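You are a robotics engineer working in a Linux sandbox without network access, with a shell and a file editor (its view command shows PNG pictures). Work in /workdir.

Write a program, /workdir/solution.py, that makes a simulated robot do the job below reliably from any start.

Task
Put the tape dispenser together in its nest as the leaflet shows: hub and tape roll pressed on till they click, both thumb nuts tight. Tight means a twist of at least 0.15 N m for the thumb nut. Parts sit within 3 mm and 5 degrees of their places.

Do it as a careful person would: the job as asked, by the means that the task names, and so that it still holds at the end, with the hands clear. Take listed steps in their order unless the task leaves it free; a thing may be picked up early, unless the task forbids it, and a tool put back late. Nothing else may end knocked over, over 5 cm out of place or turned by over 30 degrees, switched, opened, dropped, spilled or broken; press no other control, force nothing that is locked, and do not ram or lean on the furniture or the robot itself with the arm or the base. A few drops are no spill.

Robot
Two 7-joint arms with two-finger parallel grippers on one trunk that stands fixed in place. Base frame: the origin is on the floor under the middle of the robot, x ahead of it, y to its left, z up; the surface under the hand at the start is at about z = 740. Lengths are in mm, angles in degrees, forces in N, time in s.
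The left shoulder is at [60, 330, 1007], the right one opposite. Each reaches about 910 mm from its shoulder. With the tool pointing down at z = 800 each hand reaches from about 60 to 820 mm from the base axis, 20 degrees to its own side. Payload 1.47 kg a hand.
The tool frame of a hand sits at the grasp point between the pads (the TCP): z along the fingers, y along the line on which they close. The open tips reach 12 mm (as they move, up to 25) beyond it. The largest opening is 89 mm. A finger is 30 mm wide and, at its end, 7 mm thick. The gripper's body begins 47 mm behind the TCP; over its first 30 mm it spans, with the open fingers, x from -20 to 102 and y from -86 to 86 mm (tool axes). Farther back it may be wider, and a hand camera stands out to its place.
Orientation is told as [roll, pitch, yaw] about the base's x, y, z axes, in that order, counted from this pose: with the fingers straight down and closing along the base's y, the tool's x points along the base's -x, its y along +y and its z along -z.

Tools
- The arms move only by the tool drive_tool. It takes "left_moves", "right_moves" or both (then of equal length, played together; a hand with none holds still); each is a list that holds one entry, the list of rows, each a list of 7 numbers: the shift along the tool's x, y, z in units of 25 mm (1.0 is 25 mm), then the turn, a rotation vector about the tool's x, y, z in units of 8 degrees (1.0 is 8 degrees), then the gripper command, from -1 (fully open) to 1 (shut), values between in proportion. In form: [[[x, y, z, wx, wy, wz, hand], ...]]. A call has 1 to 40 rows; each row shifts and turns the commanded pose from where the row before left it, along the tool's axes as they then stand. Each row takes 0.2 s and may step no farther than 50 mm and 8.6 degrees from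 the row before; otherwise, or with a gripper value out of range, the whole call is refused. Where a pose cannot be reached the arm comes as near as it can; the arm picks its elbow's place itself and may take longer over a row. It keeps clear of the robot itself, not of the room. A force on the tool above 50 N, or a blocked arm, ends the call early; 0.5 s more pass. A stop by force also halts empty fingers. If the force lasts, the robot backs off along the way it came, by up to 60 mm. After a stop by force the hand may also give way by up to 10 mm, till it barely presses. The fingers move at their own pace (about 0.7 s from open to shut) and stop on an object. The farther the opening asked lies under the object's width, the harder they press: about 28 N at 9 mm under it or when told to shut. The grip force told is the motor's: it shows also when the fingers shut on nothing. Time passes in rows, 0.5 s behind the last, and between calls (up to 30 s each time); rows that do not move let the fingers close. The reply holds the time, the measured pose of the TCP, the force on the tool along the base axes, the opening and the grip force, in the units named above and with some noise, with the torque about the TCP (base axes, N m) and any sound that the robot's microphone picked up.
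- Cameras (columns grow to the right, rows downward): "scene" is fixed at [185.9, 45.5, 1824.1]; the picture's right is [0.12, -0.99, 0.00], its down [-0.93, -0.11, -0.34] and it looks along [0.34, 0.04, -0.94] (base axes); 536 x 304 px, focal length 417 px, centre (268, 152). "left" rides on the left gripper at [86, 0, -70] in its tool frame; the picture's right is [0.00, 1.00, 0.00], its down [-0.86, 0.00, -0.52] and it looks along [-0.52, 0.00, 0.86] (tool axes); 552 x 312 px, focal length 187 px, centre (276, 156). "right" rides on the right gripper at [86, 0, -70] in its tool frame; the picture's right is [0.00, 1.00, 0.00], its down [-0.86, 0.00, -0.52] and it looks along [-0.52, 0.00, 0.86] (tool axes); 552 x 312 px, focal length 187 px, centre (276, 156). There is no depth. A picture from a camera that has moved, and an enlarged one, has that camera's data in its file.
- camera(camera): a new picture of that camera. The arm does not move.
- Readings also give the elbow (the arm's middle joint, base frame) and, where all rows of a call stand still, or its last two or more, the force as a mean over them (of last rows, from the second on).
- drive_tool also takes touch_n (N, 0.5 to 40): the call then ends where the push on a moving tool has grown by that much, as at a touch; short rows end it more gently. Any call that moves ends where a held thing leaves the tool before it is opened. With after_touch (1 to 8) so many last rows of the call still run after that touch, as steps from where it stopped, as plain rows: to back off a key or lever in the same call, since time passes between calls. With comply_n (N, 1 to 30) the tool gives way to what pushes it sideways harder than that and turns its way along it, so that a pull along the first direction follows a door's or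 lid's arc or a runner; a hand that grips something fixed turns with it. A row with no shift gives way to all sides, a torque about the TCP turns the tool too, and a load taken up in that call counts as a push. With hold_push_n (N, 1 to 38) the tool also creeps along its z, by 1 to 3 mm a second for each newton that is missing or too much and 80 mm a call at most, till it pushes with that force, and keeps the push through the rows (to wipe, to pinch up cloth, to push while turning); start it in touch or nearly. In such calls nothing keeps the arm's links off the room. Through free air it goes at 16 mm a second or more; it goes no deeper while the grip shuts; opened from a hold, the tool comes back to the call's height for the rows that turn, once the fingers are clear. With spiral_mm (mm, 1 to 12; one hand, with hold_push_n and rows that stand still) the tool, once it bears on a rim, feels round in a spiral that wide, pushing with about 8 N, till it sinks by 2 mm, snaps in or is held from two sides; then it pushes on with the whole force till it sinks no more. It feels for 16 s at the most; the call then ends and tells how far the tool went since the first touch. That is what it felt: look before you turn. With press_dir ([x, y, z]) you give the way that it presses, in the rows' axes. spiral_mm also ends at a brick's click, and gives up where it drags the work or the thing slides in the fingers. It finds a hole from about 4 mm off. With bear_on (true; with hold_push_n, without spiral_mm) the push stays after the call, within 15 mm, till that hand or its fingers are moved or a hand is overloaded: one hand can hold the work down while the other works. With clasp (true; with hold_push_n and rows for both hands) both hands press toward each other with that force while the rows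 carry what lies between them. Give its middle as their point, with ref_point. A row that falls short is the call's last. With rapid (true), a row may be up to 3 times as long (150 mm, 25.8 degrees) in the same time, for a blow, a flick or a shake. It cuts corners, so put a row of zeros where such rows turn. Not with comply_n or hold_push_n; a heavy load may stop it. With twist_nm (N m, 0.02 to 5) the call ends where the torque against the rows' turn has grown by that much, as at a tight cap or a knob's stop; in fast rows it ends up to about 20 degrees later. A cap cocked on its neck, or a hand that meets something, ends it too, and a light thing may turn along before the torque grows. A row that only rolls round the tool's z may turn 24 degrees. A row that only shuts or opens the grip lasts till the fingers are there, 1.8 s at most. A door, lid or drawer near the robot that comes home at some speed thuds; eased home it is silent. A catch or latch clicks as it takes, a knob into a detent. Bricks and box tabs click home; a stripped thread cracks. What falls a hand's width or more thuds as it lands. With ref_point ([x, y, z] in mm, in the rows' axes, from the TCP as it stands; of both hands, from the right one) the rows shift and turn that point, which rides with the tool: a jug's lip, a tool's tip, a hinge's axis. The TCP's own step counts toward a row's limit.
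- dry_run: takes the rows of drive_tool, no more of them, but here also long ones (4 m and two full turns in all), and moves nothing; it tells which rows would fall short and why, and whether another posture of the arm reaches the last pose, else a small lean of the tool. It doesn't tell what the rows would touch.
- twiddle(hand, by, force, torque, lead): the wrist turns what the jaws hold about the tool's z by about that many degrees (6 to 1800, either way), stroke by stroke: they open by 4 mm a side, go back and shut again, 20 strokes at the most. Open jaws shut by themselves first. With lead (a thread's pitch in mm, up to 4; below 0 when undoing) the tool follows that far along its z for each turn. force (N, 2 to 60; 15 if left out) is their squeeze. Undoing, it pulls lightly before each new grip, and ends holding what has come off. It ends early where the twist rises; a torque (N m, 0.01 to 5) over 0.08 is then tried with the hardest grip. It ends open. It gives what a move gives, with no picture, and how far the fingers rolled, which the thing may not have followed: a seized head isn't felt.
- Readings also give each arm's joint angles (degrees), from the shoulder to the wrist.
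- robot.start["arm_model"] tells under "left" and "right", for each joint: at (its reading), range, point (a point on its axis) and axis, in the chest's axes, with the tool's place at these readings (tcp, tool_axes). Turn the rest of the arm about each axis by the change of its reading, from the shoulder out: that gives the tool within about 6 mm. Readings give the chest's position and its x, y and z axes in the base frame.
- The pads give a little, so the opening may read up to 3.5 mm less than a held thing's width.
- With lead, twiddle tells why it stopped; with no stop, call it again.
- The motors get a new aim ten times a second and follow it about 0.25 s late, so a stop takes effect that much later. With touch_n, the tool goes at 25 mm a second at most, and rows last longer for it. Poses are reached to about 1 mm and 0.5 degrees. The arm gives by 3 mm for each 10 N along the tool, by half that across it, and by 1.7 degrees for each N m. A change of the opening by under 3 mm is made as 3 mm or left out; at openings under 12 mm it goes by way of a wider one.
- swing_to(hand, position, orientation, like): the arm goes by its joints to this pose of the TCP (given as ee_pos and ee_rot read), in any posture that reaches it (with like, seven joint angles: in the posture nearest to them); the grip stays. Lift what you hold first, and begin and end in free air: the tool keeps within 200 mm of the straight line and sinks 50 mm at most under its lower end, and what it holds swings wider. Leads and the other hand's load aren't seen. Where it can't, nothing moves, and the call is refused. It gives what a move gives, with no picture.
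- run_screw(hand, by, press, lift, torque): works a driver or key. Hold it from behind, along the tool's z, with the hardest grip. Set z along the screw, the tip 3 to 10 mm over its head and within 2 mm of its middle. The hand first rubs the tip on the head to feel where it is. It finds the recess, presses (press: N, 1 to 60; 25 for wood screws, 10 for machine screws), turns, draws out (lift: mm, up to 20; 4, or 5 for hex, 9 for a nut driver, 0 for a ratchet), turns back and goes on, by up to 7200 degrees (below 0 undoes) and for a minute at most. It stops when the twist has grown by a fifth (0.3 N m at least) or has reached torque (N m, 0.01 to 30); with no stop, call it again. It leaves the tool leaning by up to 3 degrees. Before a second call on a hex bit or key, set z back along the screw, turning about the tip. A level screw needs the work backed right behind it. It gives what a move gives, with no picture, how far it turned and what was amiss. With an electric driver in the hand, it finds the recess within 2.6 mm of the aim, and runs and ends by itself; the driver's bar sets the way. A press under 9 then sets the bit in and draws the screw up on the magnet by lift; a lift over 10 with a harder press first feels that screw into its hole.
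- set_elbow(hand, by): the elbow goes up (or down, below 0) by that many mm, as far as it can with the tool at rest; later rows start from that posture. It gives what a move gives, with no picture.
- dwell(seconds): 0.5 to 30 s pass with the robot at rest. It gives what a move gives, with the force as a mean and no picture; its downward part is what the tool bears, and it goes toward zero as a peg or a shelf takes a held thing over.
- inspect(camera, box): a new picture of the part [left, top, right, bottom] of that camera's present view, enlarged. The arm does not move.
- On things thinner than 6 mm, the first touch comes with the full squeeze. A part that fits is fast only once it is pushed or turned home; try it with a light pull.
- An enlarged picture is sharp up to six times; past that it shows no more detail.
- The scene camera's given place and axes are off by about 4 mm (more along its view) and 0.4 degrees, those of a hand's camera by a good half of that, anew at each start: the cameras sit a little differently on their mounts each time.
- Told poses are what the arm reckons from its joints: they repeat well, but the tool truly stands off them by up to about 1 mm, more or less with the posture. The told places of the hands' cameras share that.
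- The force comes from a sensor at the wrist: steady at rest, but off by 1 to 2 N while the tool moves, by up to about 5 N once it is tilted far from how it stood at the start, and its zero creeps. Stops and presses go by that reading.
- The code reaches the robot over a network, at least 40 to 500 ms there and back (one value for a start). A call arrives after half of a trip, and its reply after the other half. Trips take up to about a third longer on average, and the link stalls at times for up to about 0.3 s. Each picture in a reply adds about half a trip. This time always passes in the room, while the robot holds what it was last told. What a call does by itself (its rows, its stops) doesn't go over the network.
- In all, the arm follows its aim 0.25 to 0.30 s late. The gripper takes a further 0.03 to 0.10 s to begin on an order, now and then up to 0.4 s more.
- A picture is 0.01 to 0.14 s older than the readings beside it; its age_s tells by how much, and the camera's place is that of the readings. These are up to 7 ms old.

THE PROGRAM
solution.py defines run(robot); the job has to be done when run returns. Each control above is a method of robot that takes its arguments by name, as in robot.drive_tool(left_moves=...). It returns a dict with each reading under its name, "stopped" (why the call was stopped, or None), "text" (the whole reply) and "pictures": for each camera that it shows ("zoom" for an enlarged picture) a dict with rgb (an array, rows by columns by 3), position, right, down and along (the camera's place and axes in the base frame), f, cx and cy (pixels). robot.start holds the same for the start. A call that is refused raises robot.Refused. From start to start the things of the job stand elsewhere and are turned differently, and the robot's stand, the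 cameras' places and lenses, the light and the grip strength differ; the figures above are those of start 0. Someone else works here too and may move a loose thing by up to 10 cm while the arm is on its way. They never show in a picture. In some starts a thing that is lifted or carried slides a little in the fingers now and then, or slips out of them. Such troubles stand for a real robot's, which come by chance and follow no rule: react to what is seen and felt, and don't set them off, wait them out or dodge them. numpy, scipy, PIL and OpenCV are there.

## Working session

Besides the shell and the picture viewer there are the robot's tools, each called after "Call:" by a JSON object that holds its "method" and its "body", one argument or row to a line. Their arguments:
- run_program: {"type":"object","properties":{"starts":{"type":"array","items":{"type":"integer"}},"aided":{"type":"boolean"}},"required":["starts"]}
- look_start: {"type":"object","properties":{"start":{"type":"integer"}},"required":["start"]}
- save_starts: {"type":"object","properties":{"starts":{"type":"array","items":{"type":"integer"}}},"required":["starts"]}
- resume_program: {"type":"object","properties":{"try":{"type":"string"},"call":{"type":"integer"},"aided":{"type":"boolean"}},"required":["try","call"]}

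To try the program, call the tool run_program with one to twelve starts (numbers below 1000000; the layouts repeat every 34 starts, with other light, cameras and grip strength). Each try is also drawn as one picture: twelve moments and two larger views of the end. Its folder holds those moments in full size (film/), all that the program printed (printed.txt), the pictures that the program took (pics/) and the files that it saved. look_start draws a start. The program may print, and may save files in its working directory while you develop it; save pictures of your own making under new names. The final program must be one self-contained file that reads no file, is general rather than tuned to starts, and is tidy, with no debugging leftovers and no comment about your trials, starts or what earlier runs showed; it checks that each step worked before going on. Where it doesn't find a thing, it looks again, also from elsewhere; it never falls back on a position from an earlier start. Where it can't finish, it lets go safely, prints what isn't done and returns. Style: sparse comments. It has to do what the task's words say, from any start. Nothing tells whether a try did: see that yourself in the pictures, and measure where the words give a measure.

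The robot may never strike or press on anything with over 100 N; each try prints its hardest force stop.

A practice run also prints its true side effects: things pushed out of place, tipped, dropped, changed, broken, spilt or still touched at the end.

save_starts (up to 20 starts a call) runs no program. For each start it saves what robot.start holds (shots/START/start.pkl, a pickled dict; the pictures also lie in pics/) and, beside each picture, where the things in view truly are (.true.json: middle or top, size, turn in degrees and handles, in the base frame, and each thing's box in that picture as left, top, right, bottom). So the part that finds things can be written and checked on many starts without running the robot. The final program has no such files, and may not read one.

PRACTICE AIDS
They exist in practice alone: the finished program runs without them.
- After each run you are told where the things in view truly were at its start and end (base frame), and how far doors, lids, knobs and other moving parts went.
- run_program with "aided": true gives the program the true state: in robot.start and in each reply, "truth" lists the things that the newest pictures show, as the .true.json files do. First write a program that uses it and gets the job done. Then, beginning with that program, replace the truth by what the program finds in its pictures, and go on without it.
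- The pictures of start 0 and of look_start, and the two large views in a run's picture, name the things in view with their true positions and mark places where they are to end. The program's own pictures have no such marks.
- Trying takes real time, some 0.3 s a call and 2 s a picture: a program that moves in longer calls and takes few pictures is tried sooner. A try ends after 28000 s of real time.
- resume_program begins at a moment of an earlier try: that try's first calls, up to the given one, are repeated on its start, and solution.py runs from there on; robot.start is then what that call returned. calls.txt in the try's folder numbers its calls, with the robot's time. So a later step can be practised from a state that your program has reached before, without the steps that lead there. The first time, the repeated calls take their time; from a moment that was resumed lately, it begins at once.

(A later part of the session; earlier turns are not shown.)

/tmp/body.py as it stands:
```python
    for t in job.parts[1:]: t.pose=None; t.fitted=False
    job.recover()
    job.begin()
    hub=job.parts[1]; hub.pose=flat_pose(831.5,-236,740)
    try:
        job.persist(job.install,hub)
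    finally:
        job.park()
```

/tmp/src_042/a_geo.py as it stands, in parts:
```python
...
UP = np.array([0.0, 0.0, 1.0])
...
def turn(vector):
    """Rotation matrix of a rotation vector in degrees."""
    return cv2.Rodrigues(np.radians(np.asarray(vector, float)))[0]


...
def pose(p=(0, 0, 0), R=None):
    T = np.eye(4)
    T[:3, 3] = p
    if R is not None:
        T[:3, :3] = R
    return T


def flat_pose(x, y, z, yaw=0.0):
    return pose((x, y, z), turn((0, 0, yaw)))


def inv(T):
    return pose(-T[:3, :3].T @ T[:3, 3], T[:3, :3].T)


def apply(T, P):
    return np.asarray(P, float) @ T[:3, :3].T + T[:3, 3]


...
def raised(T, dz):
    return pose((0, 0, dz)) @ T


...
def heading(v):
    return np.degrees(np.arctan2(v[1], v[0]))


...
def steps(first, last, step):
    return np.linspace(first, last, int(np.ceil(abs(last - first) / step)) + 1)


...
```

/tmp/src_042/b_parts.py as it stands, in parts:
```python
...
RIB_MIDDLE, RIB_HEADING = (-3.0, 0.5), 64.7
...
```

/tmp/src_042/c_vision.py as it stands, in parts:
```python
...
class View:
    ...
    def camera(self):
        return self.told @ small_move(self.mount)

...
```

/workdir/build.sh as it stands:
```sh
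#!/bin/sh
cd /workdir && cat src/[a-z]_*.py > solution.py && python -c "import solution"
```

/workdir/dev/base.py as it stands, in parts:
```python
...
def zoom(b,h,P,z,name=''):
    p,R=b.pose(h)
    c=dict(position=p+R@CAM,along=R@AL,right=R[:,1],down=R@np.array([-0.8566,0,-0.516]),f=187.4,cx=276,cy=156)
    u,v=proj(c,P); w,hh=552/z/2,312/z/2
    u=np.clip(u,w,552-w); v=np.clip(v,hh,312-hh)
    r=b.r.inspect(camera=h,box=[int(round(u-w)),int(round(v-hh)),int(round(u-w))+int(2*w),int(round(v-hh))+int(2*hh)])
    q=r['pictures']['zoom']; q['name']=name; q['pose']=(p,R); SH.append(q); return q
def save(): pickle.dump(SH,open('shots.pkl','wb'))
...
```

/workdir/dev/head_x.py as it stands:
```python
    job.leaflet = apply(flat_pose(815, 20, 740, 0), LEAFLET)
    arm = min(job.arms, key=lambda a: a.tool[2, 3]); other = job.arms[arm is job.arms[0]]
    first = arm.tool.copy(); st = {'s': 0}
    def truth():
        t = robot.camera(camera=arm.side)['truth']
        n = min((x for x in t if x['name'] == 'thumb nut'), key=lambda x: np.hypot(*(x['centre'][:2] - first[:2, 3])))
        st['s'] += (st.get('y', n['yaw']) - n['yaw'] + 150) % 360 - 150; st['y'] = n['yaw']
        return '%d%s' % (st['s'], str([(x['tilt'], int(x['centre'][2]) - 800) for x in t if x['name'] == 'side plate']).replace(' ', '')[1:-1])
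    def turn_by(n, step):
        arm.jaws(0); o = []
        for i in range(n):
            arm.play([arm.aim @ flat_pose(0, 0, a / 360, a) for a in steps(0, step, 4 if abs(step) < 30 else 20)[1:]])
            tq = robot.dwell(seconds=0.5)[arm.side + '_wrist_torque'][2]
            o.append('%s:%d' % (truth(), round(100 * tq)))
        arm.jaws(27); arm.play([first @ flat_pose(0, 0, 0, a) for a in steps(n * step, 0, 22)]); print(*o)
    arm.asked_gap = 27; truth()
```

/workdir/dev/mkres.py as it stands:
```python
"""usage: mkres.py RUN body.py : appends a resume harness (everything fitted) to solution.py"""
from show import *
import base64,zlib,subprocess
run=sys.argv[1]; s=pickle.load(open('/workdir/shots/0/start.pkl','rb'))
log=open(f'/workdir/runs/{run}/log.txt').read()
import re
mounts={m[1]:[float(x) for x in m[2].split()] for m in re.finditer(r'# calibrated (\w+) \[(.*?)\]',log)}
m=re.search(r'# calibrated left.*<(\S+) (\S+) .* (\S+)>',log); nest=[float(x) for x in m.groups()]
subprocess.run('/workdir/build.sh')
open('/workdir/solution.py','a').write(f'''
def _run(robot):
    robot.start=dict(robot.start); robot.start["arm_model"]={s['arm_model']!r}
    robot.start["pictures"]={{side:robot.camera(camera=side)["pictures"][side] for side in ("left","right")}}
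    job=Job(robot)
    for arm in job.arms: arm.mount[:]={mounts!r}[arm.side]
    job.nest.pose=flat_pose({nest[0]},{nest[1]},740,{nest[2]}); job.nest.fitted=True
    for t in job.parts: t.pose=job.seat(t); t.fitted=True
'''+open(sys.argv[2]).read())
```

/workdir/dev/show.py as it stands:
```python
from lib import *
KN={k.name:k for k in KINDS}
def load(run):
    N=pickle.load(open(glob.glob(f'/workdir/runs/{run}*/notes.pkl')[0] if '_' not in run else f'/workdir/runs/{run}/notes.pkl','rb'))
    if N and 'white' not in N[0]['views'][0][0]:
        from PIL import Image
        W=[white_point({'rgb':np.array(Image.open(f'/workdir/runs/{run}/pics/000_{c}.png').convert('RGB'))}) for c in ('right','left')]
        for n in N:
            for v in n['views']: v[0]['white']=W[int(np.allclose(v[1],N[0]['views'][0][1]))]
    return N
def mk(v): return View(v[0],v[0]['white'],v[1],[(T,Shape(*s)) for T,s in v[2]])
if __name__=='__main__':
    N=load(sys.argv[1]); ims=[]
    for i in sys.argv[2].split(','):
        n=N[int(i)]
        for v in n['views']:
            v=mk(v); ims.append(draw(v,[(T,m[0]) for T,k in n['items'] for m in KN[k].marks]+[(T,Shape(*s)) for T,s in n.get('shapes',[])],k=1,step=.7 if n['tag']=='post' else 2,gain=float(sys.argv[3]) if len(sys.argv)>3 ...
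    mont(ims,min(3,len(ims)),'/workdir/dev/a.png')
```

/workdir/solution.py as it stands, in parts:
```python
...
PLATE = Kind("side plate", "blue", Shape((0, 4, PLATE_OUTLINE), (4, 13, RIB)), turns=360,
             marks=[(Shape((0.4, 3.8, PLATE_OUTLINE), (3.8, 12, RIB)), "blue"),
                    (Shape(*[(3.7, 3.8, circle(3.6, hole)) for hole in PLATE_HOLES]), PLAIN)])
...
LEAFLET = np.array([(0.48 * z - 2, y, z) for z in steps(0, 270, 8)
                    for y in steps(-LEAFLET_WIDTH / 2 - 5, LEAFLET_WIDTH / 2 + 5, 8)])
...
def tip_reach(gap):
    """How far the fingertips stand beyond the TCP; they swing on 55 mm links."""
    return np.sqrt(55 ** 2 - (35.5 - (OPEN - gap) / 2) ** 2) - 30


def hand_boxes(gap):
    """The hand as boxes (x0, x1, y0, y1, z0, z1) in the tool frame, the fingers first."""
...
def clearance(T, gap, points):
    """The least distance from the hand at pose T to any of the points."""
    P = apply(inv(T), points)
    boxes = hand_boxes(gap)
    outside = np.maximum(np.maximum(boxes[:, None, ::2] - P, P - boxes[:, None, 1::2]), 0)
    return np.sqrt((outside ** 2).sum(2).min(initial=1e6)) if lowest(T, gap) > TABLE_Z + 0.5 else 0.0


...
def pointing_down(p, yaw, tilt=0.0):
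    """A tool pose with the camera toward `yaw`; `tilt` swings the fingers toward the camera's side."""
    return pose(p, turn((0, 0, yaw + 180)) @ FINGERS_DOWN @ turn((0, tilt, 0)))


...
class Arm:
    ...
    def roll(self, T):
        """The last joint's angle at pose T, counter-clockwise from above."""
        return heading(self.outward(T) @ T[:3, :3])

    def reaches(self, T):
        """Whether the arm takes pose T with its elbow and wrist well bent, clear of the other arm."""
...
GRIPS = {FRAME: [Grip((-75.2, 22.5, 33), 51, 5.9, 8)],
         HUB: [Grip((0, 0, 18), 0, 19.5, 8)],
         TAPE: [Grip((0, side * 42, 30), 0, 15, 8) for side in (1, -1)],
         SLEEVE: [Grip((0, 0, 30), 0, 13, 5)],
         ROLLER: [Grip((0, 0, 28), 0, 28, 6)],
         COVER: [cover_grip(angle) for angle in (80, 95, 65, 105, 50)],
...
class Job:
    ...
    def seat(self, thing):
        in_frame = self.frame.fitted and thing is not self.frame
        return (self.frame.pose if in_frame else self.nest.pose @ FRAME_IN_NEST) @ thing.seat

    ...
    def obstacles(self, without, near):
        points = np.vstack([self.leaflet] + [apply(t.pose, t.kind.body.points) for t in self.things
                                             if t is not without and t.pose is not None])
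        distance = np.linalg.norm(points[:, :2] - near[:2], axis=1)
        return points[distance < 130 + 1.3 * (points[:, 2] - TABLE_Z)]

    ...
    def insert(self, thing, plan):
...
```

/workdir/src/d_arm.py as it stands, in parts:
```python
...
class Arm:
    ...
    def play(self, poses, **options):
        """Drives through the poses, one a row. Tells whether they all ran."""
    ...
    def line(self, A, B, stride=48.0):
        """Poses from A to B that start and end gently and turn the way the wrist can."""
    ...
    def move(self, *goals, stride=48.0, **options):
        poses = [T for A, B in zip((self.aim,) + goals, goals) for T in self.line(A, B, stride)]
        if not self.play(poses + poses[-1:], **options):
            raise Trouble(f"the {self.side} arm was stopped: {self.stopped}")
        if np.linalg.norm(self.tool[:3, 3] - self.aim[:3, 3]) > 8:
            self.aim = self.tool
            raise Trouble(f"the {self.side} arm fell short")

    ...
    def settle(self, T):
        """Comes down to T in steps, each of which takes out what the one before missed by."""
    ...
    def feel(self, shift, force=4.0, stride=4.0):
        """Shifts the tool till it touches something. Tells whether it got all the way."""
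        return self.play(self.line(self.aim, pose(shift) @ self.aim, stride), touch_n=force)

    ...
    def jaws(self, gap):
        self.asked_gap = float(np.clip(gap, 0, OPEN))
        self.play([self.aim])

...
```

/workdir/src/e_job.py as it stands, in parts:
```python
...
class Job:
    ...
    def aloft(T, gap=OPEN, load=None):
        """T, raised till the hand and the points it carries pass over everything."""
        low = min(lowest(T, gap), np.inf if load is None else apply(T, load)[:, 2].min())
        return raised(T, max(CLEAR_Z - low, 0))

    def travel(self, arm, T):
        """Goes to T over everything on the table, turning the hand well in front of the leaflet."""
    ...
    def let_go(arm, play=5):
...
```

View /workdir/runs/072_start180/film.png

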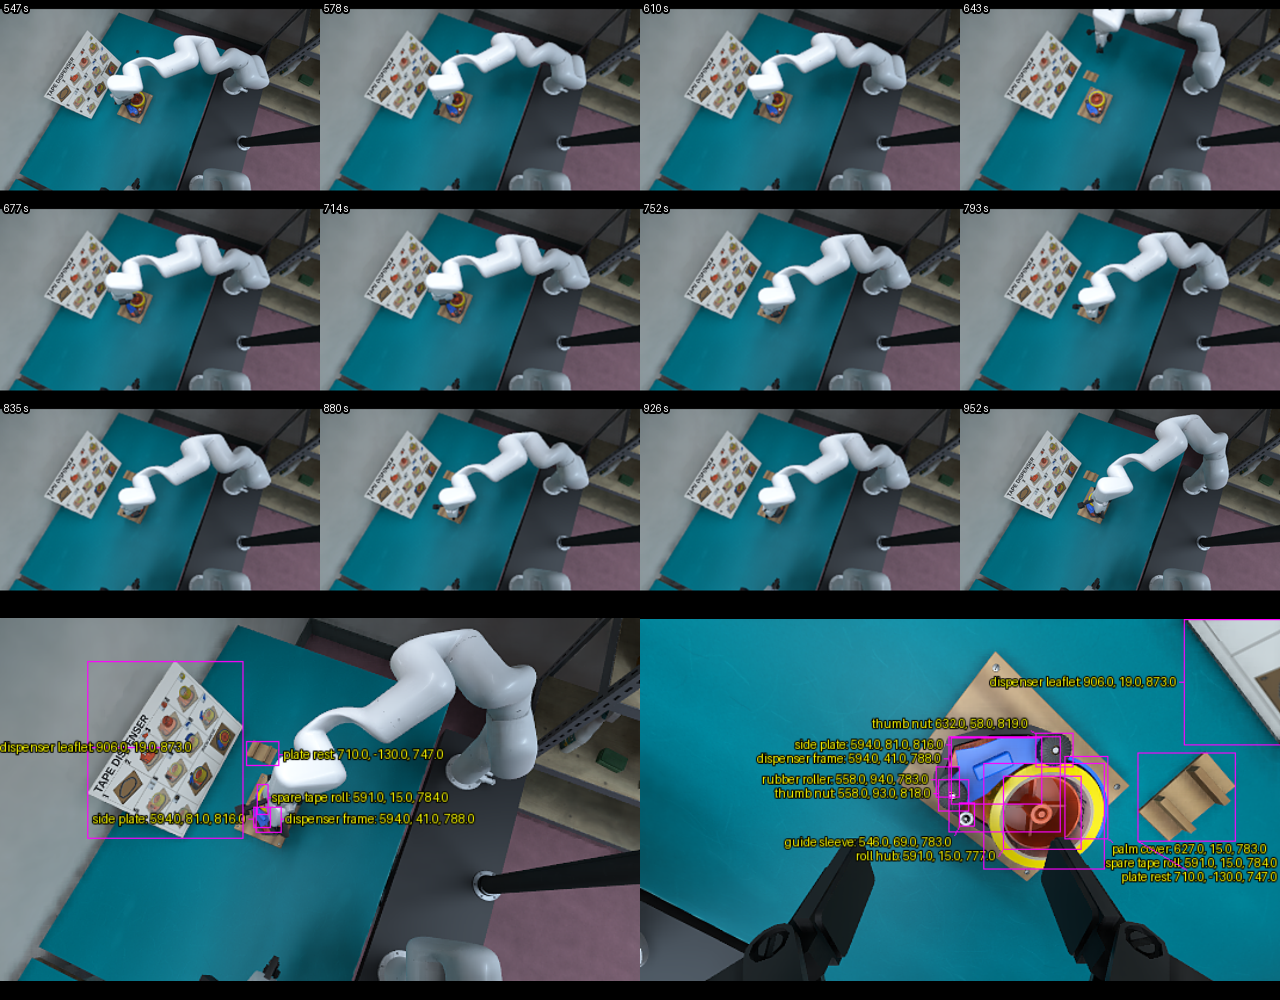

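```bash
cd /workdir; cat dev/body_leaf.py; ls runs | head -30 | tr '\n' ' '; ls runs/054*/pics | tail -5; ls pics | head
```

```text
    job.leaflet = apply(flat_pose(815, 20, 740, 0), LEAFLET)
    arm = job.arms[1]
    job.let_go(arm)
    job.travel(arm, pointing_down((640, 20, 980), 0, 80) @ pose(-arm.eye[:3, 3]) @ pose((0, 0, -30)))
    for y0, y1 in ((230, 10), (30, -190)):
        for z0, z1 in ((880, 1005), (745, 890)):
            arm.look(np.array([(815 + 0.48 * (z - 740), y, z) for y in (y0, y1) for z in (z0, z1)]))
002_start1 004_start4 005_start4 006_start4 007_start4 008_start34 008_start35 008_start36 008_start37 008_start38 008_start39 008_start40 008_start41 008_start42 008_start43 008_start44 008_start45 009_start4 010_start38 011_start38 012_start38 013_start38 014_start38 015_start38 016_start38 017_start35 017_start36 018_start35 019_start34 019_start37 320_zoom.png
321_zoom.json
321_zoom.png
322_zoom.json
322_zoom.png
```

```bash
cd /workdir; python -c "
import glob,numpy as np
from PIL import Image
fs=sorted(glob.glob('runs/054*/pics/*zoom.png'))[-4:]
a=[np.array(Image.open(f).convert('RGB')) for f in fs]
Image.fromarray(np.vstack([np.hstack([a[0],a[2]]),np.hstack([a[1],a[3]])])).save('dev/a.png')"
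```

```text
(no output)
```

View /workdir/dev/a.png

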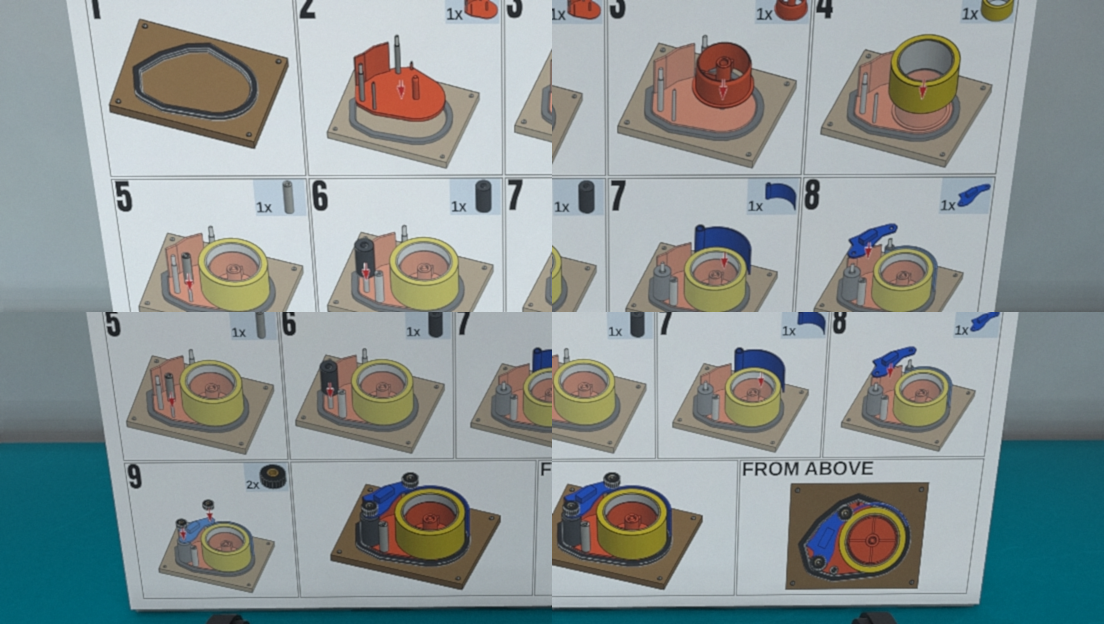

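```bash
cd /workdir; sed -n 748,757p runs/042_start180/log.txt | cut -c1-200; cat > dev/body_lift.py <<'EOF'
    def lift(mm):
        job.let_go(arm)
        plate = job.plate
        plan = job.plan(plate, plate.pose, [plate.pose])
        a = plan.arm; grasp = plate.pose @ plan.hold
        job.travel(a, job.aloft(grasp)); a.asked_gap = 22; a.settle(raised(grasp, 16)); a.feel(-16 * UP); a.jaws(0)
        f0 = a.force
        for k in range(mm):
            a.move(raised(a.aim, 1)); print('lift', k + 1, np.round(a.force - f0, 1), [(x['name'][:4], x['tilt'], x['centre'][2]) for x in robot.camera(camera=a.side)['truth'] if x['name'] in ('side plate', 'dispenser frame')])
        a.move(grasp); job.let_go(a, 8)
        job.travel(arm, job.aloft(first)); arm.asked_gap = 29; arm.settle(raised(first, 16)); arm.feel(-16 * UP)
    turn_by(1, 120); turn_by(4, 8)
    lift(3)
    turn_by(8, 6)
EOF
cat dev/head_x.py dev/body_lift.py > /tmp/body.py; cd dev; python mkres.py 042_start180 /tmp/body.py
```

```text
556 drive_tool right_moves=1 -> t=794.5 [631.7,58.4,838.7] [0.1,0.1,142.2] [-0.4,0.0,-0.7] [-0.01,-0.06,0.01] 26.4 [39.8,54.5,-10.6,56.9,9.1,69.4,68.2] | 
557 drive_tool right_moves=8 -> t=796.7 [632.0,58.4,839.0] [0.2,0.2,-73.8] [-0.4,0.3,-0.3] [-0.06,-0.06,0.01] 26.4 [27.6,54.2,12.2,57.7,-10.4,68.7,-67.5] | 
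558 drive_tool right_moves=1 -> t=797.8 [631.4,57.9,839.1] [0.2,0.0,-73.7] [-1.7,0.1,-0.5] [-0.02,-0.06,0.02] 22.9 [27.7,54.0,12.1,58.0,-10.6,68.7,-67.6] | 
559 drive_tool right_moves=25 twist_nm=0.12 -> t=803.4 [631.6,57.9,838.6] [0.2,0.0,142.1] [-0.4,-0.4,-0.6] [-0.04,-0.04,0.01] 22.9 [40.3,54.6,-11.6,56.8,9.9,69.6,67.9] | 
# stroke 2016.43 144.05 True [0.00 -0.70 -0.30] 22.90 
560 drive_tool right_moves=1 -> t=804.4 [631.6,58.0,838.8] [0.2,0.0,142.1] [-0.2,0.2,-0.6] [-0.02,-0.04,0.01] 26.8 [40.2,54.6,-11.5,56.8,9.9,69.6,67.9] | 
561 drive_tool right_moves=8 -> t=806.7 [631.4,58.5,838.7] [0.2,-0.1,-73.6] [-0.3,0.1,-0.7] [-0.04,-0.05,-0.01] 26.8 [27.0,54.4,13.7,57.6,-12.2,69.0,-66.9] | 
562 drive_tool right_moves=1 -> t=807.8 [631.4,58.4,838.8] [0.2,-0.1,-73.8] [-0.8,0.0,-0.7] [-0.04,-0.04,0.01] 22.9 [27.0,54.4,13.7,57.5,-12.1,69.1,-66.8] | 
563 drive_tool right_moves=25 twist_nm=0.12 -> t=814.5 [630.9,58.5,838.4] [0.0,-0.2,149.9] [-0.6,1.3,-0.8] [-0.04,-0.05,-0.01] 22.9 [39.8,54.4,-10.6,57.2,9.3,69.3,60.4] | stopped in row 25 (right hand
# stroke 2152.68 136.25 False [-0.30 1.20 -0.10] 22.90 
```

Call:
{"method": "resume_program", "body": {
  "try": "042_start180",
  "call": 561,
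  "aided": true
}}

```text
start 180: the program ran to its end; ended at 891 s after 78 calls; force stops 0; side effects: none; picture: runs/073_start180/film.png
truly, at the start (base frame, mm): dispenser frame middle [416.0, 262.0, 776.0], turned -143.0 degrees; guide sleeve middle [556.0, 239.0, 765.0], turned 126.0 degrees; rubber roller middle [731.0, 214.0, 765.0], turned -168.0 degrees; palm cover middle [726.0, 89.0, 765.0], turned 161.0 degrees; side plate middle [364.0, -199.0, 746.0], turned 56.0 degrees; roll hub middle [495.0, -119.0, 759.0], turned 26.0 degrees; spare tape roll middle [584.0, -340.0, 764.0], turned 0.0 degrees; thumb nut middle [748.0, -318.0, 746.0], turned 178.0 degrees; thumb nut middle [598.0, -257.0, 746.0], turned -106.0 degrees
truly, at the end (base frame, mm): dispenser frame middle [593.0, 41.0, 788.0], turned -90.0 degrees; guide sleeve middle [545.0, 68.0, 783.0], turned 114.0 degrees; rubber roller middle [557.0, 93.0, 783.0], turned 102.0 degrees; palm cover middle [626.0, 15.0, 783.0], turned -93.0 degrees; side plate middle [594.0, 80.0, 815.0], turned -89.0 degrees; roll hub middle [590.0, 15.0, 777.0], turned 40.0 degrees; spare tape roll middle [590.0, 15.0, 784.0], turned 30.0 degrees; thumb nut middle [631.0, 58.0, 819.0], turned -175.0 degrees; thumb nut middle [557.0, 92.0, 818.0], turned -131.0 degrees; plate rest middle [710.0, -130.0, 747.0], turned -90.0 degrees; dispenser leaflet middle [906.0, 19.0, 873.0], turned -90.0 degrees
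119(2,15):-1
127(3,15):2 135(3,15):4 143(2,15):0 151(2,15):1
lift 1 [ 0.5 -0.8 -1.5] [('disp', 0, 789.0), ('side', 2, 816.0)]
lift 2 [ 0.3 -0.6 -1.3] [('disp', 0, 790.0), ('side', 2, 817.0)]
lift 3 [ 0.1 -0.5 -3.6] [('disp', 0, 791.0), ('side', 2, 818.0)]
156(3,15):7 162(3,15):7 168(2,15):3 174(2,15):3 180(2,15):8 186(2,15):6 192(2,15):7 198(2,15):9
```

```bash
cd /workdir; ./build.sh; cat > dev/two.py <<'EOF'
import sys,pickle; sys.path.insert(0,'/workdir')
from solution import *
class R:
    Refused=RuntimeError; start=pickle.load(open('/workdir/shots/0/start.pkl','rb'))
def hand_points(gap):
    return np.vstack([np.array(list(product(steps(x0,x1,10).tolist()+[x0] if hasattr(steps(x0,x1,10),'tolist') else list(steps(x0,x1,10))+[x0],list(steps(y0,y1,10))+[y0],list(steps(z0,z1,10))+[z0]))) for x0,x1,y0,y1,z0,z1 in hand_boxes(gap)])
HP=hand_points(12)
if __name__=='__main__':
  for nest in ((595,40,-90),(595,-60,-90),(595,140,-90),(645,90,-90),(595,40,0),(595,-60,0),(595,140,0),(645,90,0)):
    job=Job(R); job.nest.pose=flat_pose(*nest[:2],740,nest[2]); job.nest.fitted=True
    for t in job.parts: t.pose=job.seat(t); t.fitted=True
    job.leaflet = apply(flat_pose(nest[0] + 215, nest[1], 740, 0), LEAFLET)
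    B=job.parts[-1]; plate=job.plate
    pts=job.obstacles(plate,plate.middle)
    print(nest)
    for k,arm in enumerate(job.arms):
        one=job.arms[1-k]
        for yaw,tilt in product((0,180),(-70,-60,-50,-40,50,60,70,80)):
            g=GRIPS[PLATE][0]
            low=15*np.sin(np.radians(tilt))
            T=plate.pose@raised(pointing_down(g.point,g.along+yaw,tilt)@pose((low,0,-tip_reach(12))),abs(low)-low**2/15)
            P=apply(T,HP)
            free=[r for r in range(-135,136,15) if clearance(pointing_down(apply(B.pose,(4+tip_reach(27))*UP),heading(B.middle-one.shoulder)+r),27,P)>5]
            if free: print('  ',arm.side,yaw,tilt,'roll %.0f'%arm.roll(T),arm.reaches(T),'%.1f'%clearance(T,20,pts),free)
EOF
cd dev; python two.py; grep -n "def steps" -A4 ../src/a_geo.py
```

```text
(595, 40, -90)
   left 0 60 roll -2 False 3.5 [-75, -60]
   left 0 70 roll -10 False 0.0 [-135, -120, -105, -90, -75, -60, -45, -30, -15, 0, 15, 30, 45, 60, 75, 90]
   left 0 80 roll -175 False 0.0 [-135, -120, -105, -90, -75, -60, -45, -30, -15, 0, 15, 30, 45, 60, 75, 90, 105, 120, 135]
   left 180 -70 roll 170 False 0.0 [-135, -120, -105, -90, -75, -60, -45, -30, -15, 0, 15, 30, 45, 60, 75, 90, 105, 120, 135]
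   left 180 -60 roll 178 False 3.5 [-90, -75, -60, -45, -15]
   left 180 -50 roll 179 False 5.0 [-90, -75, -60, -45]
   left 180 -40 roll 179 False 5.0 [-60]
   right 0 60 roll -90 True 3.5 [-15, 0]
   right 0 70 roll -96 True 0.0 [-135, -120, -105, -90, -75, -60, -45, -30, -15, 0, 15, 30, 45, 60, 75, 90, 105, 120, 135]
   right 0 80 roll -101 True 0.0 [-135, -120, -105, -90, -75, -60, -45, -30, -15, 0, 15, 30, 45, 60, 75, 90, 105, 120, 135]
   right 180 -70 roll 84 True 0.0 [-135, -120, -105, -90, -75, -60, -45, -30, -15, 0, 15, 30, 45, 60, 75, 90, 105, 120, 135]
   right 180 -60 roll 90 True 3.5 [-135, -30, -15, 0, 15, 45]
   right 180 -50 roll 96 True 5.0 [-30, -15, 0, 15]
   right 180 -40 roll 101 True 5.0 [0]
(595, -60, -90)
   left 0 60 roll 27 False 3.5 [-60, -45]
   left 0 70 roll 60 False 0.0 [-135, -120, -105, -90, -75, -60, -45, -30, -15, 0, 15, 30, 45, 60, 75, 90]
   left 0 80 roll 128 False 0.0 [-135, -120, -105, -90, -75, -60, -45, -30, -15, 0, 15, 30, 45, 60, 75, 90, 105, 120, 135]
   left 180 -70 roll -120 False 0.0 [-135, -120, -105, -90, -75, -60, -45, -30, -15, 0, 15, 30, 45, 60, 75, 90, 105, 120, 135]
   left 180 -60 roll -153 False 3.5 [-90, -75, -60, -45, -30, 90]
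   left 180 -50 roll -163 False 5.0 [-75, -60, -45, -30]
   right 0 60 roll -88 False 3.5 [0, 15]
   right 0 70 roll -95 False 0.0 [-135, -120, -105, -90, -75, -60, -45, -30, -15, 0, 15, 30, 45, 60, 75, 90, 105, 120, 135]
   right 0 80 roll -103 False 0.0 [-135, -120, -105, -90, -75, -60, -45, -30, -15, 0, 15, 30, 45, 60, 75, 90, 105, 120, 135]
   right 180 -70 roll 85 False 0.0 [-135, -120, -105, -90, -75, -60, -45, -30, -15, 0, 15, 30, 45, 60, 75, 90, 105, 120, 135]
   right 180 -60 roll 92 False 3.5 [-30, -15, 0, 15, 30]
   right 180 -50 roll 100 True 5.0 [-15, 0, 15, 30]
(595, 140, -90)
   left 0 60 roll -39 False 3.5 [-75, -60]
   left 0 70 roll -78 False 0.0 [-135, -120, -105, -90, -75, -60, -45, -30, -15, 0, 15, 30, 45, 60, 75, 135]
   left 0 80 roll -130 False 0.0 [-135, -120, -105, -90, -75, -60, -45, -30, -15, 0, 15, 30, 45, 60, 75, 90, 105, 120, 135]
   left 180 -70 roll 102 False 0.0 [-135, -120, -105, -90, -75, -60, -45, -30, -15, 0, 15, 30, 45, 60, 75, 90, 105, 120, 135]
   left 180 -60 roll 141 False 3.5 [-90, -75, -60, -45]
   left 180 -50 roll 156 False 5.0 [-90, -75, -60, -45]
   right 0 60 roll -92 True 3.5 [-15, 0]
   right 0 70 roll -96 True 0.0 [-135, -120, -105, -90, -75, -60, -45, -30, -15, 0, 15, 30, 45, 60, 75, 90, 105, 120, 135]
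   right 0 80 roll -101 True 0.0 [-135, -120, -105, -90, -75, -60, -45, -30, -15, 0, 15, 30, 45, 60, 75, 90, 105, 120, 135]
   right 180 -70 roll 84 True 0.0 [-135, -120, -105, -90, -75, -60, -45, -30, -15, 0, 15, 30, 45, 60, 75, 90, 105, 120, 135]
   right 180 -60 roll 88 True 3.5 [-45, -30, -15, 0, 15, 135]
   right 180 -50 roll 93 True 5.0 [-30, -15, 0]
(645, 90, -90)
   left 0 60 roll -25 False 3.5 [-75, -60]
   left 0 70 roll -59 False 0.0 [-135, -120, -105, -90, -75, -60, -45, -30, -15, 0, 15, 30, 45, 60, 75, 90]
   left 0 80 roll -134 False 0.0 [-135, -120, -105, -90, -75, -60, -45, -30, -15, 0, 15, 30, 45, 60, 75, 90, 105, 120, 135]
   left 180 -70 roll 121 False 0.0 [-135, -120, -105, -90, -75, -60, -45, -30, -15, 0, 15, 30, 45, 60, 75, 90, 105, 120, 135]
   left 180 -60 roll 155 False 3.5 [-90, -75, -60, -45, -15]
   left 180 -50 roll 164 False 5.0 [-90, -75, -60, -45]
   left 180 -40 roll 169 False 5.0 [-60]
   right 0 60 roll -89 True 3.5 [-15, 0]
   right 0 70 roll -95 True 0.0 [-135, -120, -105, -90, -75, -60, -45, -30, -15, 0, 15, 30, 45, 60, 75, 90, 105, 120, 135]
   right 0 80 roll -100 True 0.0 [-135, -120, -105, -90, -75, -60, -45, -30, -15, 0, 15, 30, 45, 60, 75, 90, 105, 120, 135]
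   right 180 -70 roll 85 True 0.0 [-135, -120, -105, -90, -75, -60, -45, -30, -15, 0, 15, 30, 45, 60, 75, 90, 105, 120, 135]
   right 180 -60 roll 91 True 3.5 [-30, -15, 0, 15]
   right 180 -50 roll 97 True 5.0 [-30, -15, 0, 15]
(595, 40, 0)
   left 0 60 roll 108 True 3.5 [15, 30]
   left 0 70 roll 108 True 0.0 [-120, -105, -90, -75, -60, -45, -30, -15, 0, 15, 30, 45, 60, 75, 90, 105, 120, 135]
   left 0 80 roll 108 True 0.0 [-135, -120, -105, -90, -75, -60, -45, -30, -15, 0, 15, 30, 45, 60, 75, 90, 105, 120, 135]
   left 180 -70 roll -72 True 0.0 [-135, -120, -105, -90, -75, -60, -45, -30, -15, 0, 15, 30, 45, 60, 75, 90, 105, 120, 135]
   left 180 -60 roll -72 True 3.5 [0, 15, 30, 45]
   left 180 -50 roll -73 True 5.0 [0, 15, 30, 45]
   left 180 -40 roll -75 True 5.0 [30]
   right 0 60 roll 67 False 3.5 [75, 90]
   right 0 70 roll 86 False 0.0 [-135, -120, -60, -45, -30, -15, 0, 15, 45, 60, 75, 90, 105, 120, 135]
   right 0 80 roll 106 False 0.0 [-135, -120, -105, -90, -75, -60, -45, -30, -15, 0, 15, 30, 45, 60, 75, 90, 105, 120, 135]
   right 180 -70 roll -94 False 0.0 [-135, -120, -105, -90, -75, -60, -45, -30, -15, 0, 15, 45, 60, 75, 90, 105, 120, 135]
   right 180 -60 roll -113 False 3.5 [-45, 60, 75, 90, 105, 120, 135]
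   right 180 -50 roll -127 False 5.0 [60, 75, 90, 105]
   right 180 -40 roll -137 False 5.0 [90]
(595, -60, 0)
   left 0 60 roll 110 False 3.5 [30]
   left 0 70 roll 109 False 0.0 [-120, -105, -75, -60, -45, -15, 0, 15, 30, 45, 60, 75, 105, 120, 135]
   left 0 80 roll 108 False 0.0 [-135, -120, -105, -90, -75, -60, -45, -30, -15, 0, 15, 30, 45, 60, 75, 90, 105, 120, 135]
   left 180 -70 roll -71 False 0.0 [-135, -120, -105, -75, -60, -45, -15, 0, 15, 30, 45, 60, 75, 105, 120, 135]
   left 180 -60 roll -70 False 3.5 [0, 15, 30, 45, 60]
   left 180 -50 roll -70 True 5.0 [15, 30, 45]
   left 180 -40 roll -70 True 5.0 [30]
   right 0 60 roll 77 False 3.5 [90, 105]
   right 0 70 roll 92 False 0.0 [-135, -120, -60, -45, -30, -15, 0, 15, 30, 45, 60, 75, 90, 105, 120, 135]
   right 0 80 roll 106 False 0.0 [-135, -120, -105, -90, -75, -60, -45, -30, -15, 0, 15, 30, 45, 60, 75, 90, 105, 120, 135]
   right 180 -70 roll -88 False 0.0 [-135, -120, -105, -90, -75, -60, -45, -30, -15, 0, 15, 30, 45, 60, 75, 90, 105, 120, 135]
   right 180 -60 roll -103 False 3.5 [75, 90, 105, 120]
   right 180 -50 roll -116 False 5.0 [75, 90, 105, 120]
(595, 140, 0)
   left 0 60 roll 104 True 3.5 [15, 30]
   left 0 70 roll 106 True 0.0 [-135, -120, -105, -90, -75, -60, -45, -30, -15, 0, 15, 30, 45, 60, 75, 90, 105, 120, 135]
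   left 0 80 roll 108 True 0.0 [-135, -120, -105, -90, -75, -60, -45, -30, -15, 0, 15, 30, 45, 60, 75, 90, 105, 120, 135]
   left 180 -70 roll -74 True 0.0 [-135, -120, -105, -90, -75, -60, -45, -30, -15, 0, 15, 30, 45, 60, 75, 90, 105, 120, 135]
   left 180 -60 roll -76 True 3.5 [-15, 0, 15, 30, 45]
   left 180 -50 roll -78 True 5.0 [0, 15, 30]
   right 0 60 roll 56 False 3.5 [75, 90]
   right 0 70 roll 78 False 0.0 [-135, -75, -60, -45, -30, -15, 0, 15, 30, 45, 60, 75, 90, 105, 120, 135]
   right 0 80 roll 105 False 0.0 [-135, -120, -105, -90, -75, -60, -45, -30, -15, 0, 15, 30, 45, 60, 75, 90, 105, 120, 135]
   right 180 -70 roll -102 False 0.0 [-135, -120, -105, -90, -75, -60, -45, -30, -15, 0, 15, 30, 45, 60, 75, 90, 105, 120, 135]
   right 180 -60 roll -124 False 3.5 [-135, 45, 60, 75, 90, 105]
   right 180 -50 roll -138 False 5.0 [60, 75, 90]
(645, 90, 0)
   left 0 60 roll 104 True 3.5 [15, 30]
   left 0 70 roll 105 True 0.0 [-120, -105, -90, -75, -60, -45, -30, -15, 0, 15, 30, 45, 60, 75, 90, 105, 120, 135]
   left 0 80 roll 106 True 0.0 [-135, -120, -105, -90, -75, -60, -45, -30, -15, 0, 15, 30, 45, 60, 75, 90, 105, 120, 135]
   left 180 -70 roll -75 True 0.0 [-135, -120, -105, -90, -75, -60, -45, -30, -15, 0, 15, 30, 45, 60, 75, 90, 105, 120, 135]
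   left 180 -60 roll -76 True 3.5 [0, 15, 30, 45]
   left 180 -50 roll -78 True 5.0 [0, 15, 30, 45]
   left 180 -40 roll -80 True 5.0 [30]
   right 0 60 roll 64 False 3.5 [75, 90]
   right 0 70 roll 82 False 0.0 [-135, -75, -60, -45, -30, -15, 0, 15, 30, 45, 60, 75, 90, 105, 120, 135]
   right 0 80 roll 103 False 0.0 [-135, -120, -105, -90, -75, -60, -45, -30, -15, 0, 15, 30, 45, 60, 75, 90, 105, 120, 135]
   right 180 -70 roll -98 False 0.0 [-135, -120, -105, -90, -75, -60, -45, -30, -15, 0, 15, 30, 45, 60, 75, 90, 105, 120, 135]
   right 180 -60 roll -116 False 3.5 [60, 75, 90, 105]
   right 180 -50 roll -130 False 5.0 [60, 75, 90, 105]
85:def steps(first, last, step):
86-    return np.linspace(first, last, int(np.ceil(abs(last - first) / step)) + 1)
87-
88-
89-def arc(r, a0, a1, n, at=(0, 0)):
```

```bash
cd /workdir; tail -2 runs/042_start180/calls.txt; grep -n "stroke" runs/048_start180/log.txt | sed -n 13,16p; sed -n "$(grep -n 'stroke 201' runs/048_start180/log.txt | head -1 | cut -d: -f1),+3p" runs/048_start180/log.txt | cut -c1-120
cat > dev/head_y.py <<'EOF'
    job.leaflet = apply(flat_pose(815, 20, 740, 0), LEAFLET)
    A, B = job.parts[-2:]
    st = {'s': 0}
    def truth():
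        arm, first = st['arm'], st['first']
        t = robot.camera(camera=arm.side)['truth']
        n = min((x for x in t if x['name'] == 'thumb nut'), key=lambda x: np.hypot(*(x['centre'][:2] - first[:2, 3])))
        st['s'] += (st.get('y', n['yaw']) - n['yaw'] + 150) % 360 - 150; st['y'] = n['yaw']
        return '%d%s' % (st['s'], str([(x['tilt'], int(x['centre'][2]) - 800) for x in t if x['name'] == 'side plate']).replace(' ', '')[1:-1])
    def at(arm, nut, yaw, s=0, up=0):
        job.let_go(arm)
        T = pointing_down(apply(nut.pose, (4 + up + tip_reach(27)) * UP), yaw)
        job.travel(arm, job.aloft(T)); arm.asked_gap = 29; arm.settle(raised(T, 16)); arm.feel(-16 * UP)
        st.clear(); st.update(s=s, arm=arm, first=T); truth()
    def turn_by(n, step):
        arm, first = st['arm'], st['first']
        arm.jaws(0); o = []
        for i in range(n):
            arm.play([arm.aim @ flat_pose(0, 0, a / 360, a) for a in steps(0, step, 4 if abs(step) < 30 else 20)[1:]])
            tq = robot.dwell(seconds=0.5)[arm.side + '_wrist_torque'][2]
            o.append('%s:%d' % (truth(), round(100 * tq)))
        arm.jaws(27); arm.play([first @ flat_pose(0, 0, 0, a) for a in steps(n * step, 0, 22)]); print(*o)
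EOF
cat dev/head_y.py - > /tmp/body.py <<'EOF'
    at(job.arms[1], A, -25)
    turn_by(6, 6); turn_by(6, 6); turn_by(10, -3); turn_by(8, 6)
EOF
cd dev; python mkres.py 042_start180 /tmp/body.py
```

```text
611 887.0 s drive_tool
612 890.4 s drive_tool
201:# stroke 1812.99 88.09 False [0.20 1.30 0.10] 22.90 
215:# stroke 1842.98 29.99 True [0.30 0.10 0.10] 22.90 
225:# stroke 1987.07 144.09 True [-0.20 0.30 0.00] 22.90 
237:# stroke 2130.86 143.79 True [-2.50 0.70 0.20] 22.90 sed: -e expression #1, char 1: unknown command: ','
```

Call:
{"method": "resume_program", "body": {
  "try": "042_start180",
  "call": 612,
  "aided": true
}}

```text
start 180: the program ran to its end; ended at 982 s after 111 calls; force stops 0; side effects: none; picture: runs/074_start180/film.png
truly, at the start (base frame, mm): dispenser frame middle [416.0, 262.0, 776.0], turned -143.0 degrees; guide sleeve middle [556.0, 239.0, 765.0], turned 126.0 degrees; rubber roller middle [731.0, 214.0, 765.0], turned -168.0 degrees; palm cover middle [726.0, 89.0, 765.0], turned 161.0 degrees; side plate middle [364.0, -199.0, 746.0], turned 56.0 degrees; roll hub middle [495.0, -119.0, 759.0], turned 26.0 degrees; spare tape roll middle [584.0, -340.0, 764.0], turned 0.0 degrees; thumb nut middle [748.0, -318.0, 746.0], turned 178.0 degrees; thumb nut middle [598.0, -257.0, 746.0], turned -106.0 degrees
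truly, at the end (base frame, mm): dispenser frame middle [594.0, 41.0, 788.0], turned -90.0 degrees; guide sleeve middle [546.0, 69.0, 783.0], turned 113.0 degrees; rubber roller middle [558.0, 94.0, 783.0], turned 102.0 degrees; palm cover middle [628.0, 15.0, 783.0], turned -91.0 degrees; side plate middle [594.0, 81.0, 815.0], turned -90.0 degrees; roll hub middle [591.0, 15.0, 777.0], turned 40.0 degrees; spare tape roll middle [591.0, 15.0, 784.0], turned 30.0 degrees; thumb nut middle [632.0, 58.0, 819.0], turned -169.0 degrees; thumb nut middle [558.0, 93.0, 818.0], turned -136.0 degrees; plate rest middle [710.0, -130.0, 747.0], turned -90.0 degrees; dispenser leaflet middle [906.0, 19.0, 873.0], turned -90.0 degrees
1(4,15):33 1(4,16):32 1(4,16):27 1(4,16):19 1(4,16):18 1(2,16):36
1(4,15):34 1(4,15):32 1(4,16):27 1(4,15):20 1(4,16):20 1(4,16):36
-1(4,15):-21 -2(4,15):-20 -3(4,15):-20 -6(3,15):-2 -10(4,15):-3 -12(4,15):-3 -16(4,15):-1 -19(4,15):-2 -21(4,15):-2 -24(4,15):-3
-22(4,15):7 -18(4,15):8 -12(4,15):6 -7(4,15):7 -1(4,16):8 3(3,15):5 9(4,16):11 15(2,15):9
```

```bash
cd /workdir; tail -1 runs/071_start180/calls.txt
cat >> dev/head_y.py <<'EOF'
    def plate_truth(a):
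        return ' '.join('%s%d/%d' % (x['name'][0], x['tilt'], x['centre'][2] - 780) for x in robot.camera(camera=a.side)['truth'] if x['name'] in ('side plate', 'dispenser frame'))
    def rib(moves):
        for arm in job.arms: job.let_go(arm)
        plate = job.plate
        plan = job.plan(plate, plate.pose, [plate.pose])
        a = plan.arm; grasp = plate.pose @ plan.hold
        job.travel(a, job.aloft(grasp)); a.asked_gap = 22; a.settle(raised(grasp, 16)); a.feel(-16 * UP); f0 = a.force; a.jaws(0)
        F = plate.pose @ flat_pose(*RIB_MIDDLE, 0, RIB_HEADING); G = a.aim
        for m in moves:
            T = F @ pose(m[:3], turn(m[3:] or (0, 0, 0))) @ inv(F) @ G
            a.play(a.line(a.aim, T, 2) + [T] * 2)
            print(m, np.round((a.force - f0) @ F[:3, :3], 1), plate_truth(a), end='; ')
        a.move(G); job.let_go(a, 8); print()
EOF
cat dev/head_y.py - > /tmp/body.py <<'EOF'
    R = job.arms[1]
    at(R, B, -20, 2382); turn_by(6, -4)
    rib([(0, 0, 1), (0, 0, 3)])
    at(R, B, -20, st['s']); turn_by(3, 2)
    rib([(0, 2, 0), (0, 3, 0), (0, -2, 0), (0, -3, 0), (2, 0, 0), (3, 0, 0), (-2, 0, 0), (-3, 0, 0), (0, 0, 0, 0, 0, 3), (0, 0, 0, 0, 0, -3), (0, 0, 0.5, -3, 0, 0), (0, 0, 1, -6, 0, 0)])
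    at(R, B, -20, st['s']); turn_by(4, 2)
EOF
cd dev; python mkres.py 042_start180 /tmp/body.py
```

```text
903 1212.2 s drive_tool
```

Call:
{"method": "resume_program", "body": {
  "try": "071_start180",
  "call": 903,
  "aided": true
}}

```text
start 180: the program ran to its end; ended at 1361 s after 131 calls; force stops 0; side effects: none; picture: runs/075_start180/film.png
truly, at the start (base frame, mm): dispenser frame middle [416.0, 262.0, 776.0], turned -143.0 degrees; guide sleeve middle [556.0, 239.0, 765.0], turned 126.0 degrees; rubber roller middle [731.0, 214.0, 765.0], turned -168.0 degrees; palm cover middle [726.0, 89.0, 765.0], turned 161.0 degrees; side plate middle [364.0, -199.0, 746.0], turned 56.0 degrees; roll hub middle [495.0, -119.0, 759.0], turned 26.0 degrees; spare tape roll middle [584.0, -340.0, 764.0], turned 0.0 degrees; thumb nut middle [748.0, -318.0, 746.0], turned 178.0 degrees; thumb nut middle [598.0, -257.0, 746.0], turned -106.0 degrees
truly, at the end (base frame, mm): dispenser frame middle [593.0, 41.0, 788.0], turned -91.0 degrees; guide sleeve middle [545.0, 70.0, 783.0], turned 114.0 degrees; rubber roller middle [558.0, 94.0, 783.0], turned 101.0 degrees; palm cover middle [625.0, 14.0, 783.0], turned -94.0 degrees; side plate middle [594.0, 80.0, 815.0], turned -91.0 degrees; roll hub middle [590.0, 15.0, 777.0], turned 39.0 degrees; spare tape roll middle [590.0, 15.0, 784.0], turned 29.0 degrees; thumb nut middle [631.0, 57.0, 819.0], turned 18.0 degrees; thumb nut middle [558.0, 93.0, 818.0], turned -130.0 degrees; plate rest middle [710.0, -130.0, 747.0], turned -90.0 degrees; dispenser leaflet middle [906.0, 19.0, 873.0], turned -90.0 degrees
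2380(5,15):-19 2380(5,15):-19 2379(5,16):-16 2379(5,16):-12 2379(5,15):-12 2379(5,16):-16
(0, 0, 1) [ 0.5 -1.  -1.2] d0/9 s3/36; (0, 0, 3) [ 0.3 -0.7 -3.5] d0/11 s3/38; 
2380(5,15):16 2380(5,15):8 2380(5,15):12
(0, 2, 0) [ 0.5 -2.2 -0.1] d0/9 s2/35; (0, 3, 0) [ 0.7 -3.4  0. ] d0/9 s2/35; (0, -2, 0) [0.4 2.7 0. ] d0/8 s2/35; (0, -3, 0) [ 0.9  3.3 -0.1] d0/9 s2/35; (2, 0, 0) [-2.  -0.9  0.3] d0/9 s2/35; (3, 0, 0) [-4.1 -0.6  1.2] d0/9 s2/35; (-2, 0, 0) [ 2.6 -1.4 -0.2] d0/9 s2/35; (-3, 0, 0) [ 3.9 -1.4 -0.2] d1/9 s2/36; (0, 0, 0, 0, 0, 3) [-2.  -1.5  0.3] d0/9 s2/35; (0, 0, 0, 0, 0, -3) [ 1.1 -1.7  0. ] d0/9 s2/35; (0, 0, 0.5, -3, 0, 0) [0.4 1.1 0.4] d1/10 s1/36; (0, 0, 1, -6, 0, 0) [2.3 2.2 0. ] d3/11 s1/36; 
2381(5,15):14 2381(5,15):12 2381(5,15):15 2381(5,15):26
```

```bash
cd /workdir; tail -1 runs/075_start180/calls.txt; tail -1 runs/073_start180/calls.txt
cat dev/head_y.py - > /tmp/body.py <<'EOF'
    R = job.arms[1]
    st.update(s=2381, arm=R, first=R.tool.copy()); R.asked_gap = 27; truth()
    turn_by(10, -6); turn_by(10, -6)
EOF
cd dev; python mkres.py 042_start180 /tmp/body.py
```

```text
1034 1361.2 s drive_tool
639 890.6 s drive_tool
```

Call:
{"method": "resume_program", "body": {
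  "try": "075_start180",
  "call": 1034,
  "aided": true
}}

```text
start 180: the program ran to its end; ended at 1416 s after 69 calls; force stops 0; side effects: none; picture: runs/076_start180/film.png
truly, at the start (base frame, mm): dispenser frame middle [416.0, 262.0, 776.0], turned -143.0 degrees; guide sleeve middle [556.0, 239.0, 765.0], turned 126.0 degrees; rubber roller middle [731.0, 214.0, 765.0], turned -168.0 degrees; palm cover middle [726.0, 89.0, 765.0], turned 161.0 degrees; side plate middle [364.0, -199.0, 746.0], turned 56.0 degrees; roll hub middle [495.0, -119.0, 759.0], turned 26.0 degrees; spare tape roll middle [584.0, -340.0, 764.0], turned 0.0 degrees; thumb nut middle [748.0, -318.0, 746.0], turned 178.0 degrees; thumb nut middle [598.0, -257.0, 746.0], turned -106.0 degrees
truly, at the end (base frame, mm): dispenser frame middle [593.0, 41.0, 788.0], turned -90.0 degrees; guide sleeve middle [545.0, 69.0, 783.0], turned 115.0 degrees; rubber roller middle [557.0, 93.0, 783.0], turned 103.0 degrees; palm cover middle [626.0, 14.0, 783.0], turned -93.0 degrees; side plate middle [594.0, 80.0, 815.0], turned -90.0 degrees; roll hub middle [590.0, 15.0, 777.0], turned 40.0 degrees; spare tape roll middle [590.0, 15.0, 784.0], turned 30.0 degrees; thumb nut middle [631.0, 58.0, 819.0], turned 23.0 degrees; thumb nut middle [557.0, 93.0, 818.0], turned -129.0 degrees; plate rest middle [710.0, -130.0, 747.0], turned -90.0 degrees; dispenser leaflet middle [906.0, 19.0, 873.0], turned -90.0 degrees
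2379(5,15):-22 2379(5,16):-19 2379(5,16):-12 2379(5,16):-16 2378(5,16):-28 2378(5,16):-24 2378(5,16):-21 2378(5,16):-17 2378(5,15):-12 2377(5,15):-26
2377(5,16):-27 2377(5,16):-21 2376(5,16):-16 2377(5,16):-13 2376(5,16):-23 2376(5,16):-24 2376(5,16):-23 2376(5,16):-15 2376(5,15):-6 2375(5,15):-14
```

```bash
cd /workdir; sed -n 222,243p runs/048_start180/log.txt | cut -c1-150; grep -c . runs/048_start180/calls.txt; grep -E "^[0-9]+ " runs/048_start180/log.txt | tail -1 | cut -c1-60; grep -m2 "truth thumb nut (63" runs/048_start180/log.txt
```

```text
  truth thumb nut (632.0, 58.0, 819.0) tilt 0 yaw 108.0
107 camera camera=right -> t=None  | 
# TRUE 108.00 145.00 819.00 [813.00 825.00] [[816.00 1 [808.00 823.00]]]
# stroke 1987.07 144.09 True [-0.20 0.30 0.00] 22.90 
108 drive_tool right_moves=1 -> t=546.9 [631.5,58.1,841.9] [0.2,0.0,142.1] [-0.4,0.1,-0.7] [-0.03,-0.07,0.01] 26.8 [30.1,54.1,7.8,56.7,-6.8,69.7,74.9]
109 drive_tool right_moves=8 -> t=549.2 [631.5,57.7,841.7] [0.1,-0.2,-73.6] [-0.7,-0.1,-0.9] [0.01,-0.12,0.0] 26.8 [17.9,57.7,32.4,56.5,-28.6,72.5,-60
110 drive_tool right_moves=1 -> t=550.2 [631.6,57.3,841.9] [0.1,-0.2,-73.7] [-1.0,-0.1,-0.6] [-0.04,-0.07,0.01] 22.9 [17.9,57.7,32.4,56.5,-28.5,72.6,-
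  truth thumb nut (631.0, 58.0, 819.0) tilt 0 yaw 109.0
111 drive_tool right_moves=25 twist_nm=0.12 -> t=555.8 [631.4,57.8,841.7] [-0.1,-0.3,142.4] [-3.2,0.6,-0.7] [0.01,0.03,0.03] 22.9 [30.1,53.9,7.5,57.2,
  truth rubber roller (558.0, 94.0, 784.0) tilt 0 yaw 102.0
  truth palm cover (627.0, 14.0, 783.0) tilt 1 yaw -93.0
  truth side plate (595.0, 81.0, 816.0) tilt 3 yaw -91.0
  truth thumb nut (632.0, 57.0, 819.0) tilt 0 yaw -35.0
112 camera camera=right -> t=None  | 
# TRUE -35.00 143.00 819.00 [813.00 825.00] [[816.00 3 [807.00 825.00]]]
# stroke 2130.86 143.79 True [-2.50 0.70 0.20] 22.90 
113 drive_tool right_moves=1 -> t=557.0 [632.1,57.0,842.5] [0.0,0.1,142.2] [-0.4,0.1,-0.6] [-0.01,-0.07,0.01] 26.8 [30.3,53.8,7.3,57.2,-6.4,69.3,74.7]
  truth palm cover (626.0, 14.0, 783.0) tilt 0 yaw -93.0
  truth thumb nut (631.0, 57.0, 819.0) tilt 0 yaw -35.0
114 drive_tool right_moves=8 -> t=559.3 [631.5,58.1,842.3] [0.2,-0.1,-73.7] [-0.3,-0.1,-0.5] [0.03,-0.04,0.01] 26.8 [18.4,57.3,31.3,56.7,-27.5,72.1,-6
115 drive_tool right_moves=1 -> t=560.3 [631.5,57.9,842.5] [0.2,-0.1,-73.8] [-0.7,-0.1,-0.4] [-0.02,-0.06,0.02] 22.9 [18.4,57.3,31.3,56.7,-27.5,72.1,-
116 drive_tool right_moves=25 twist_nm=0.12 -> t=565.7 [631.5,57.8,842.1] [0.1,-0.1,160.0] [-0.9,0.9,-0.7] [-0.04,-0.06,-0.04] 22.9 [28.0,54.3,11.8,56
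727
456 drive_tool right_moves=15 -> t=972.6 [379.7,-449.8,1040.
  truth thumb nut (631.0, 57.0, 845.0) tilt 0 yaw -61.0
  truth thumb nut (631.0, 57.0, 846.0) tilt 0 yaw -61.0
```

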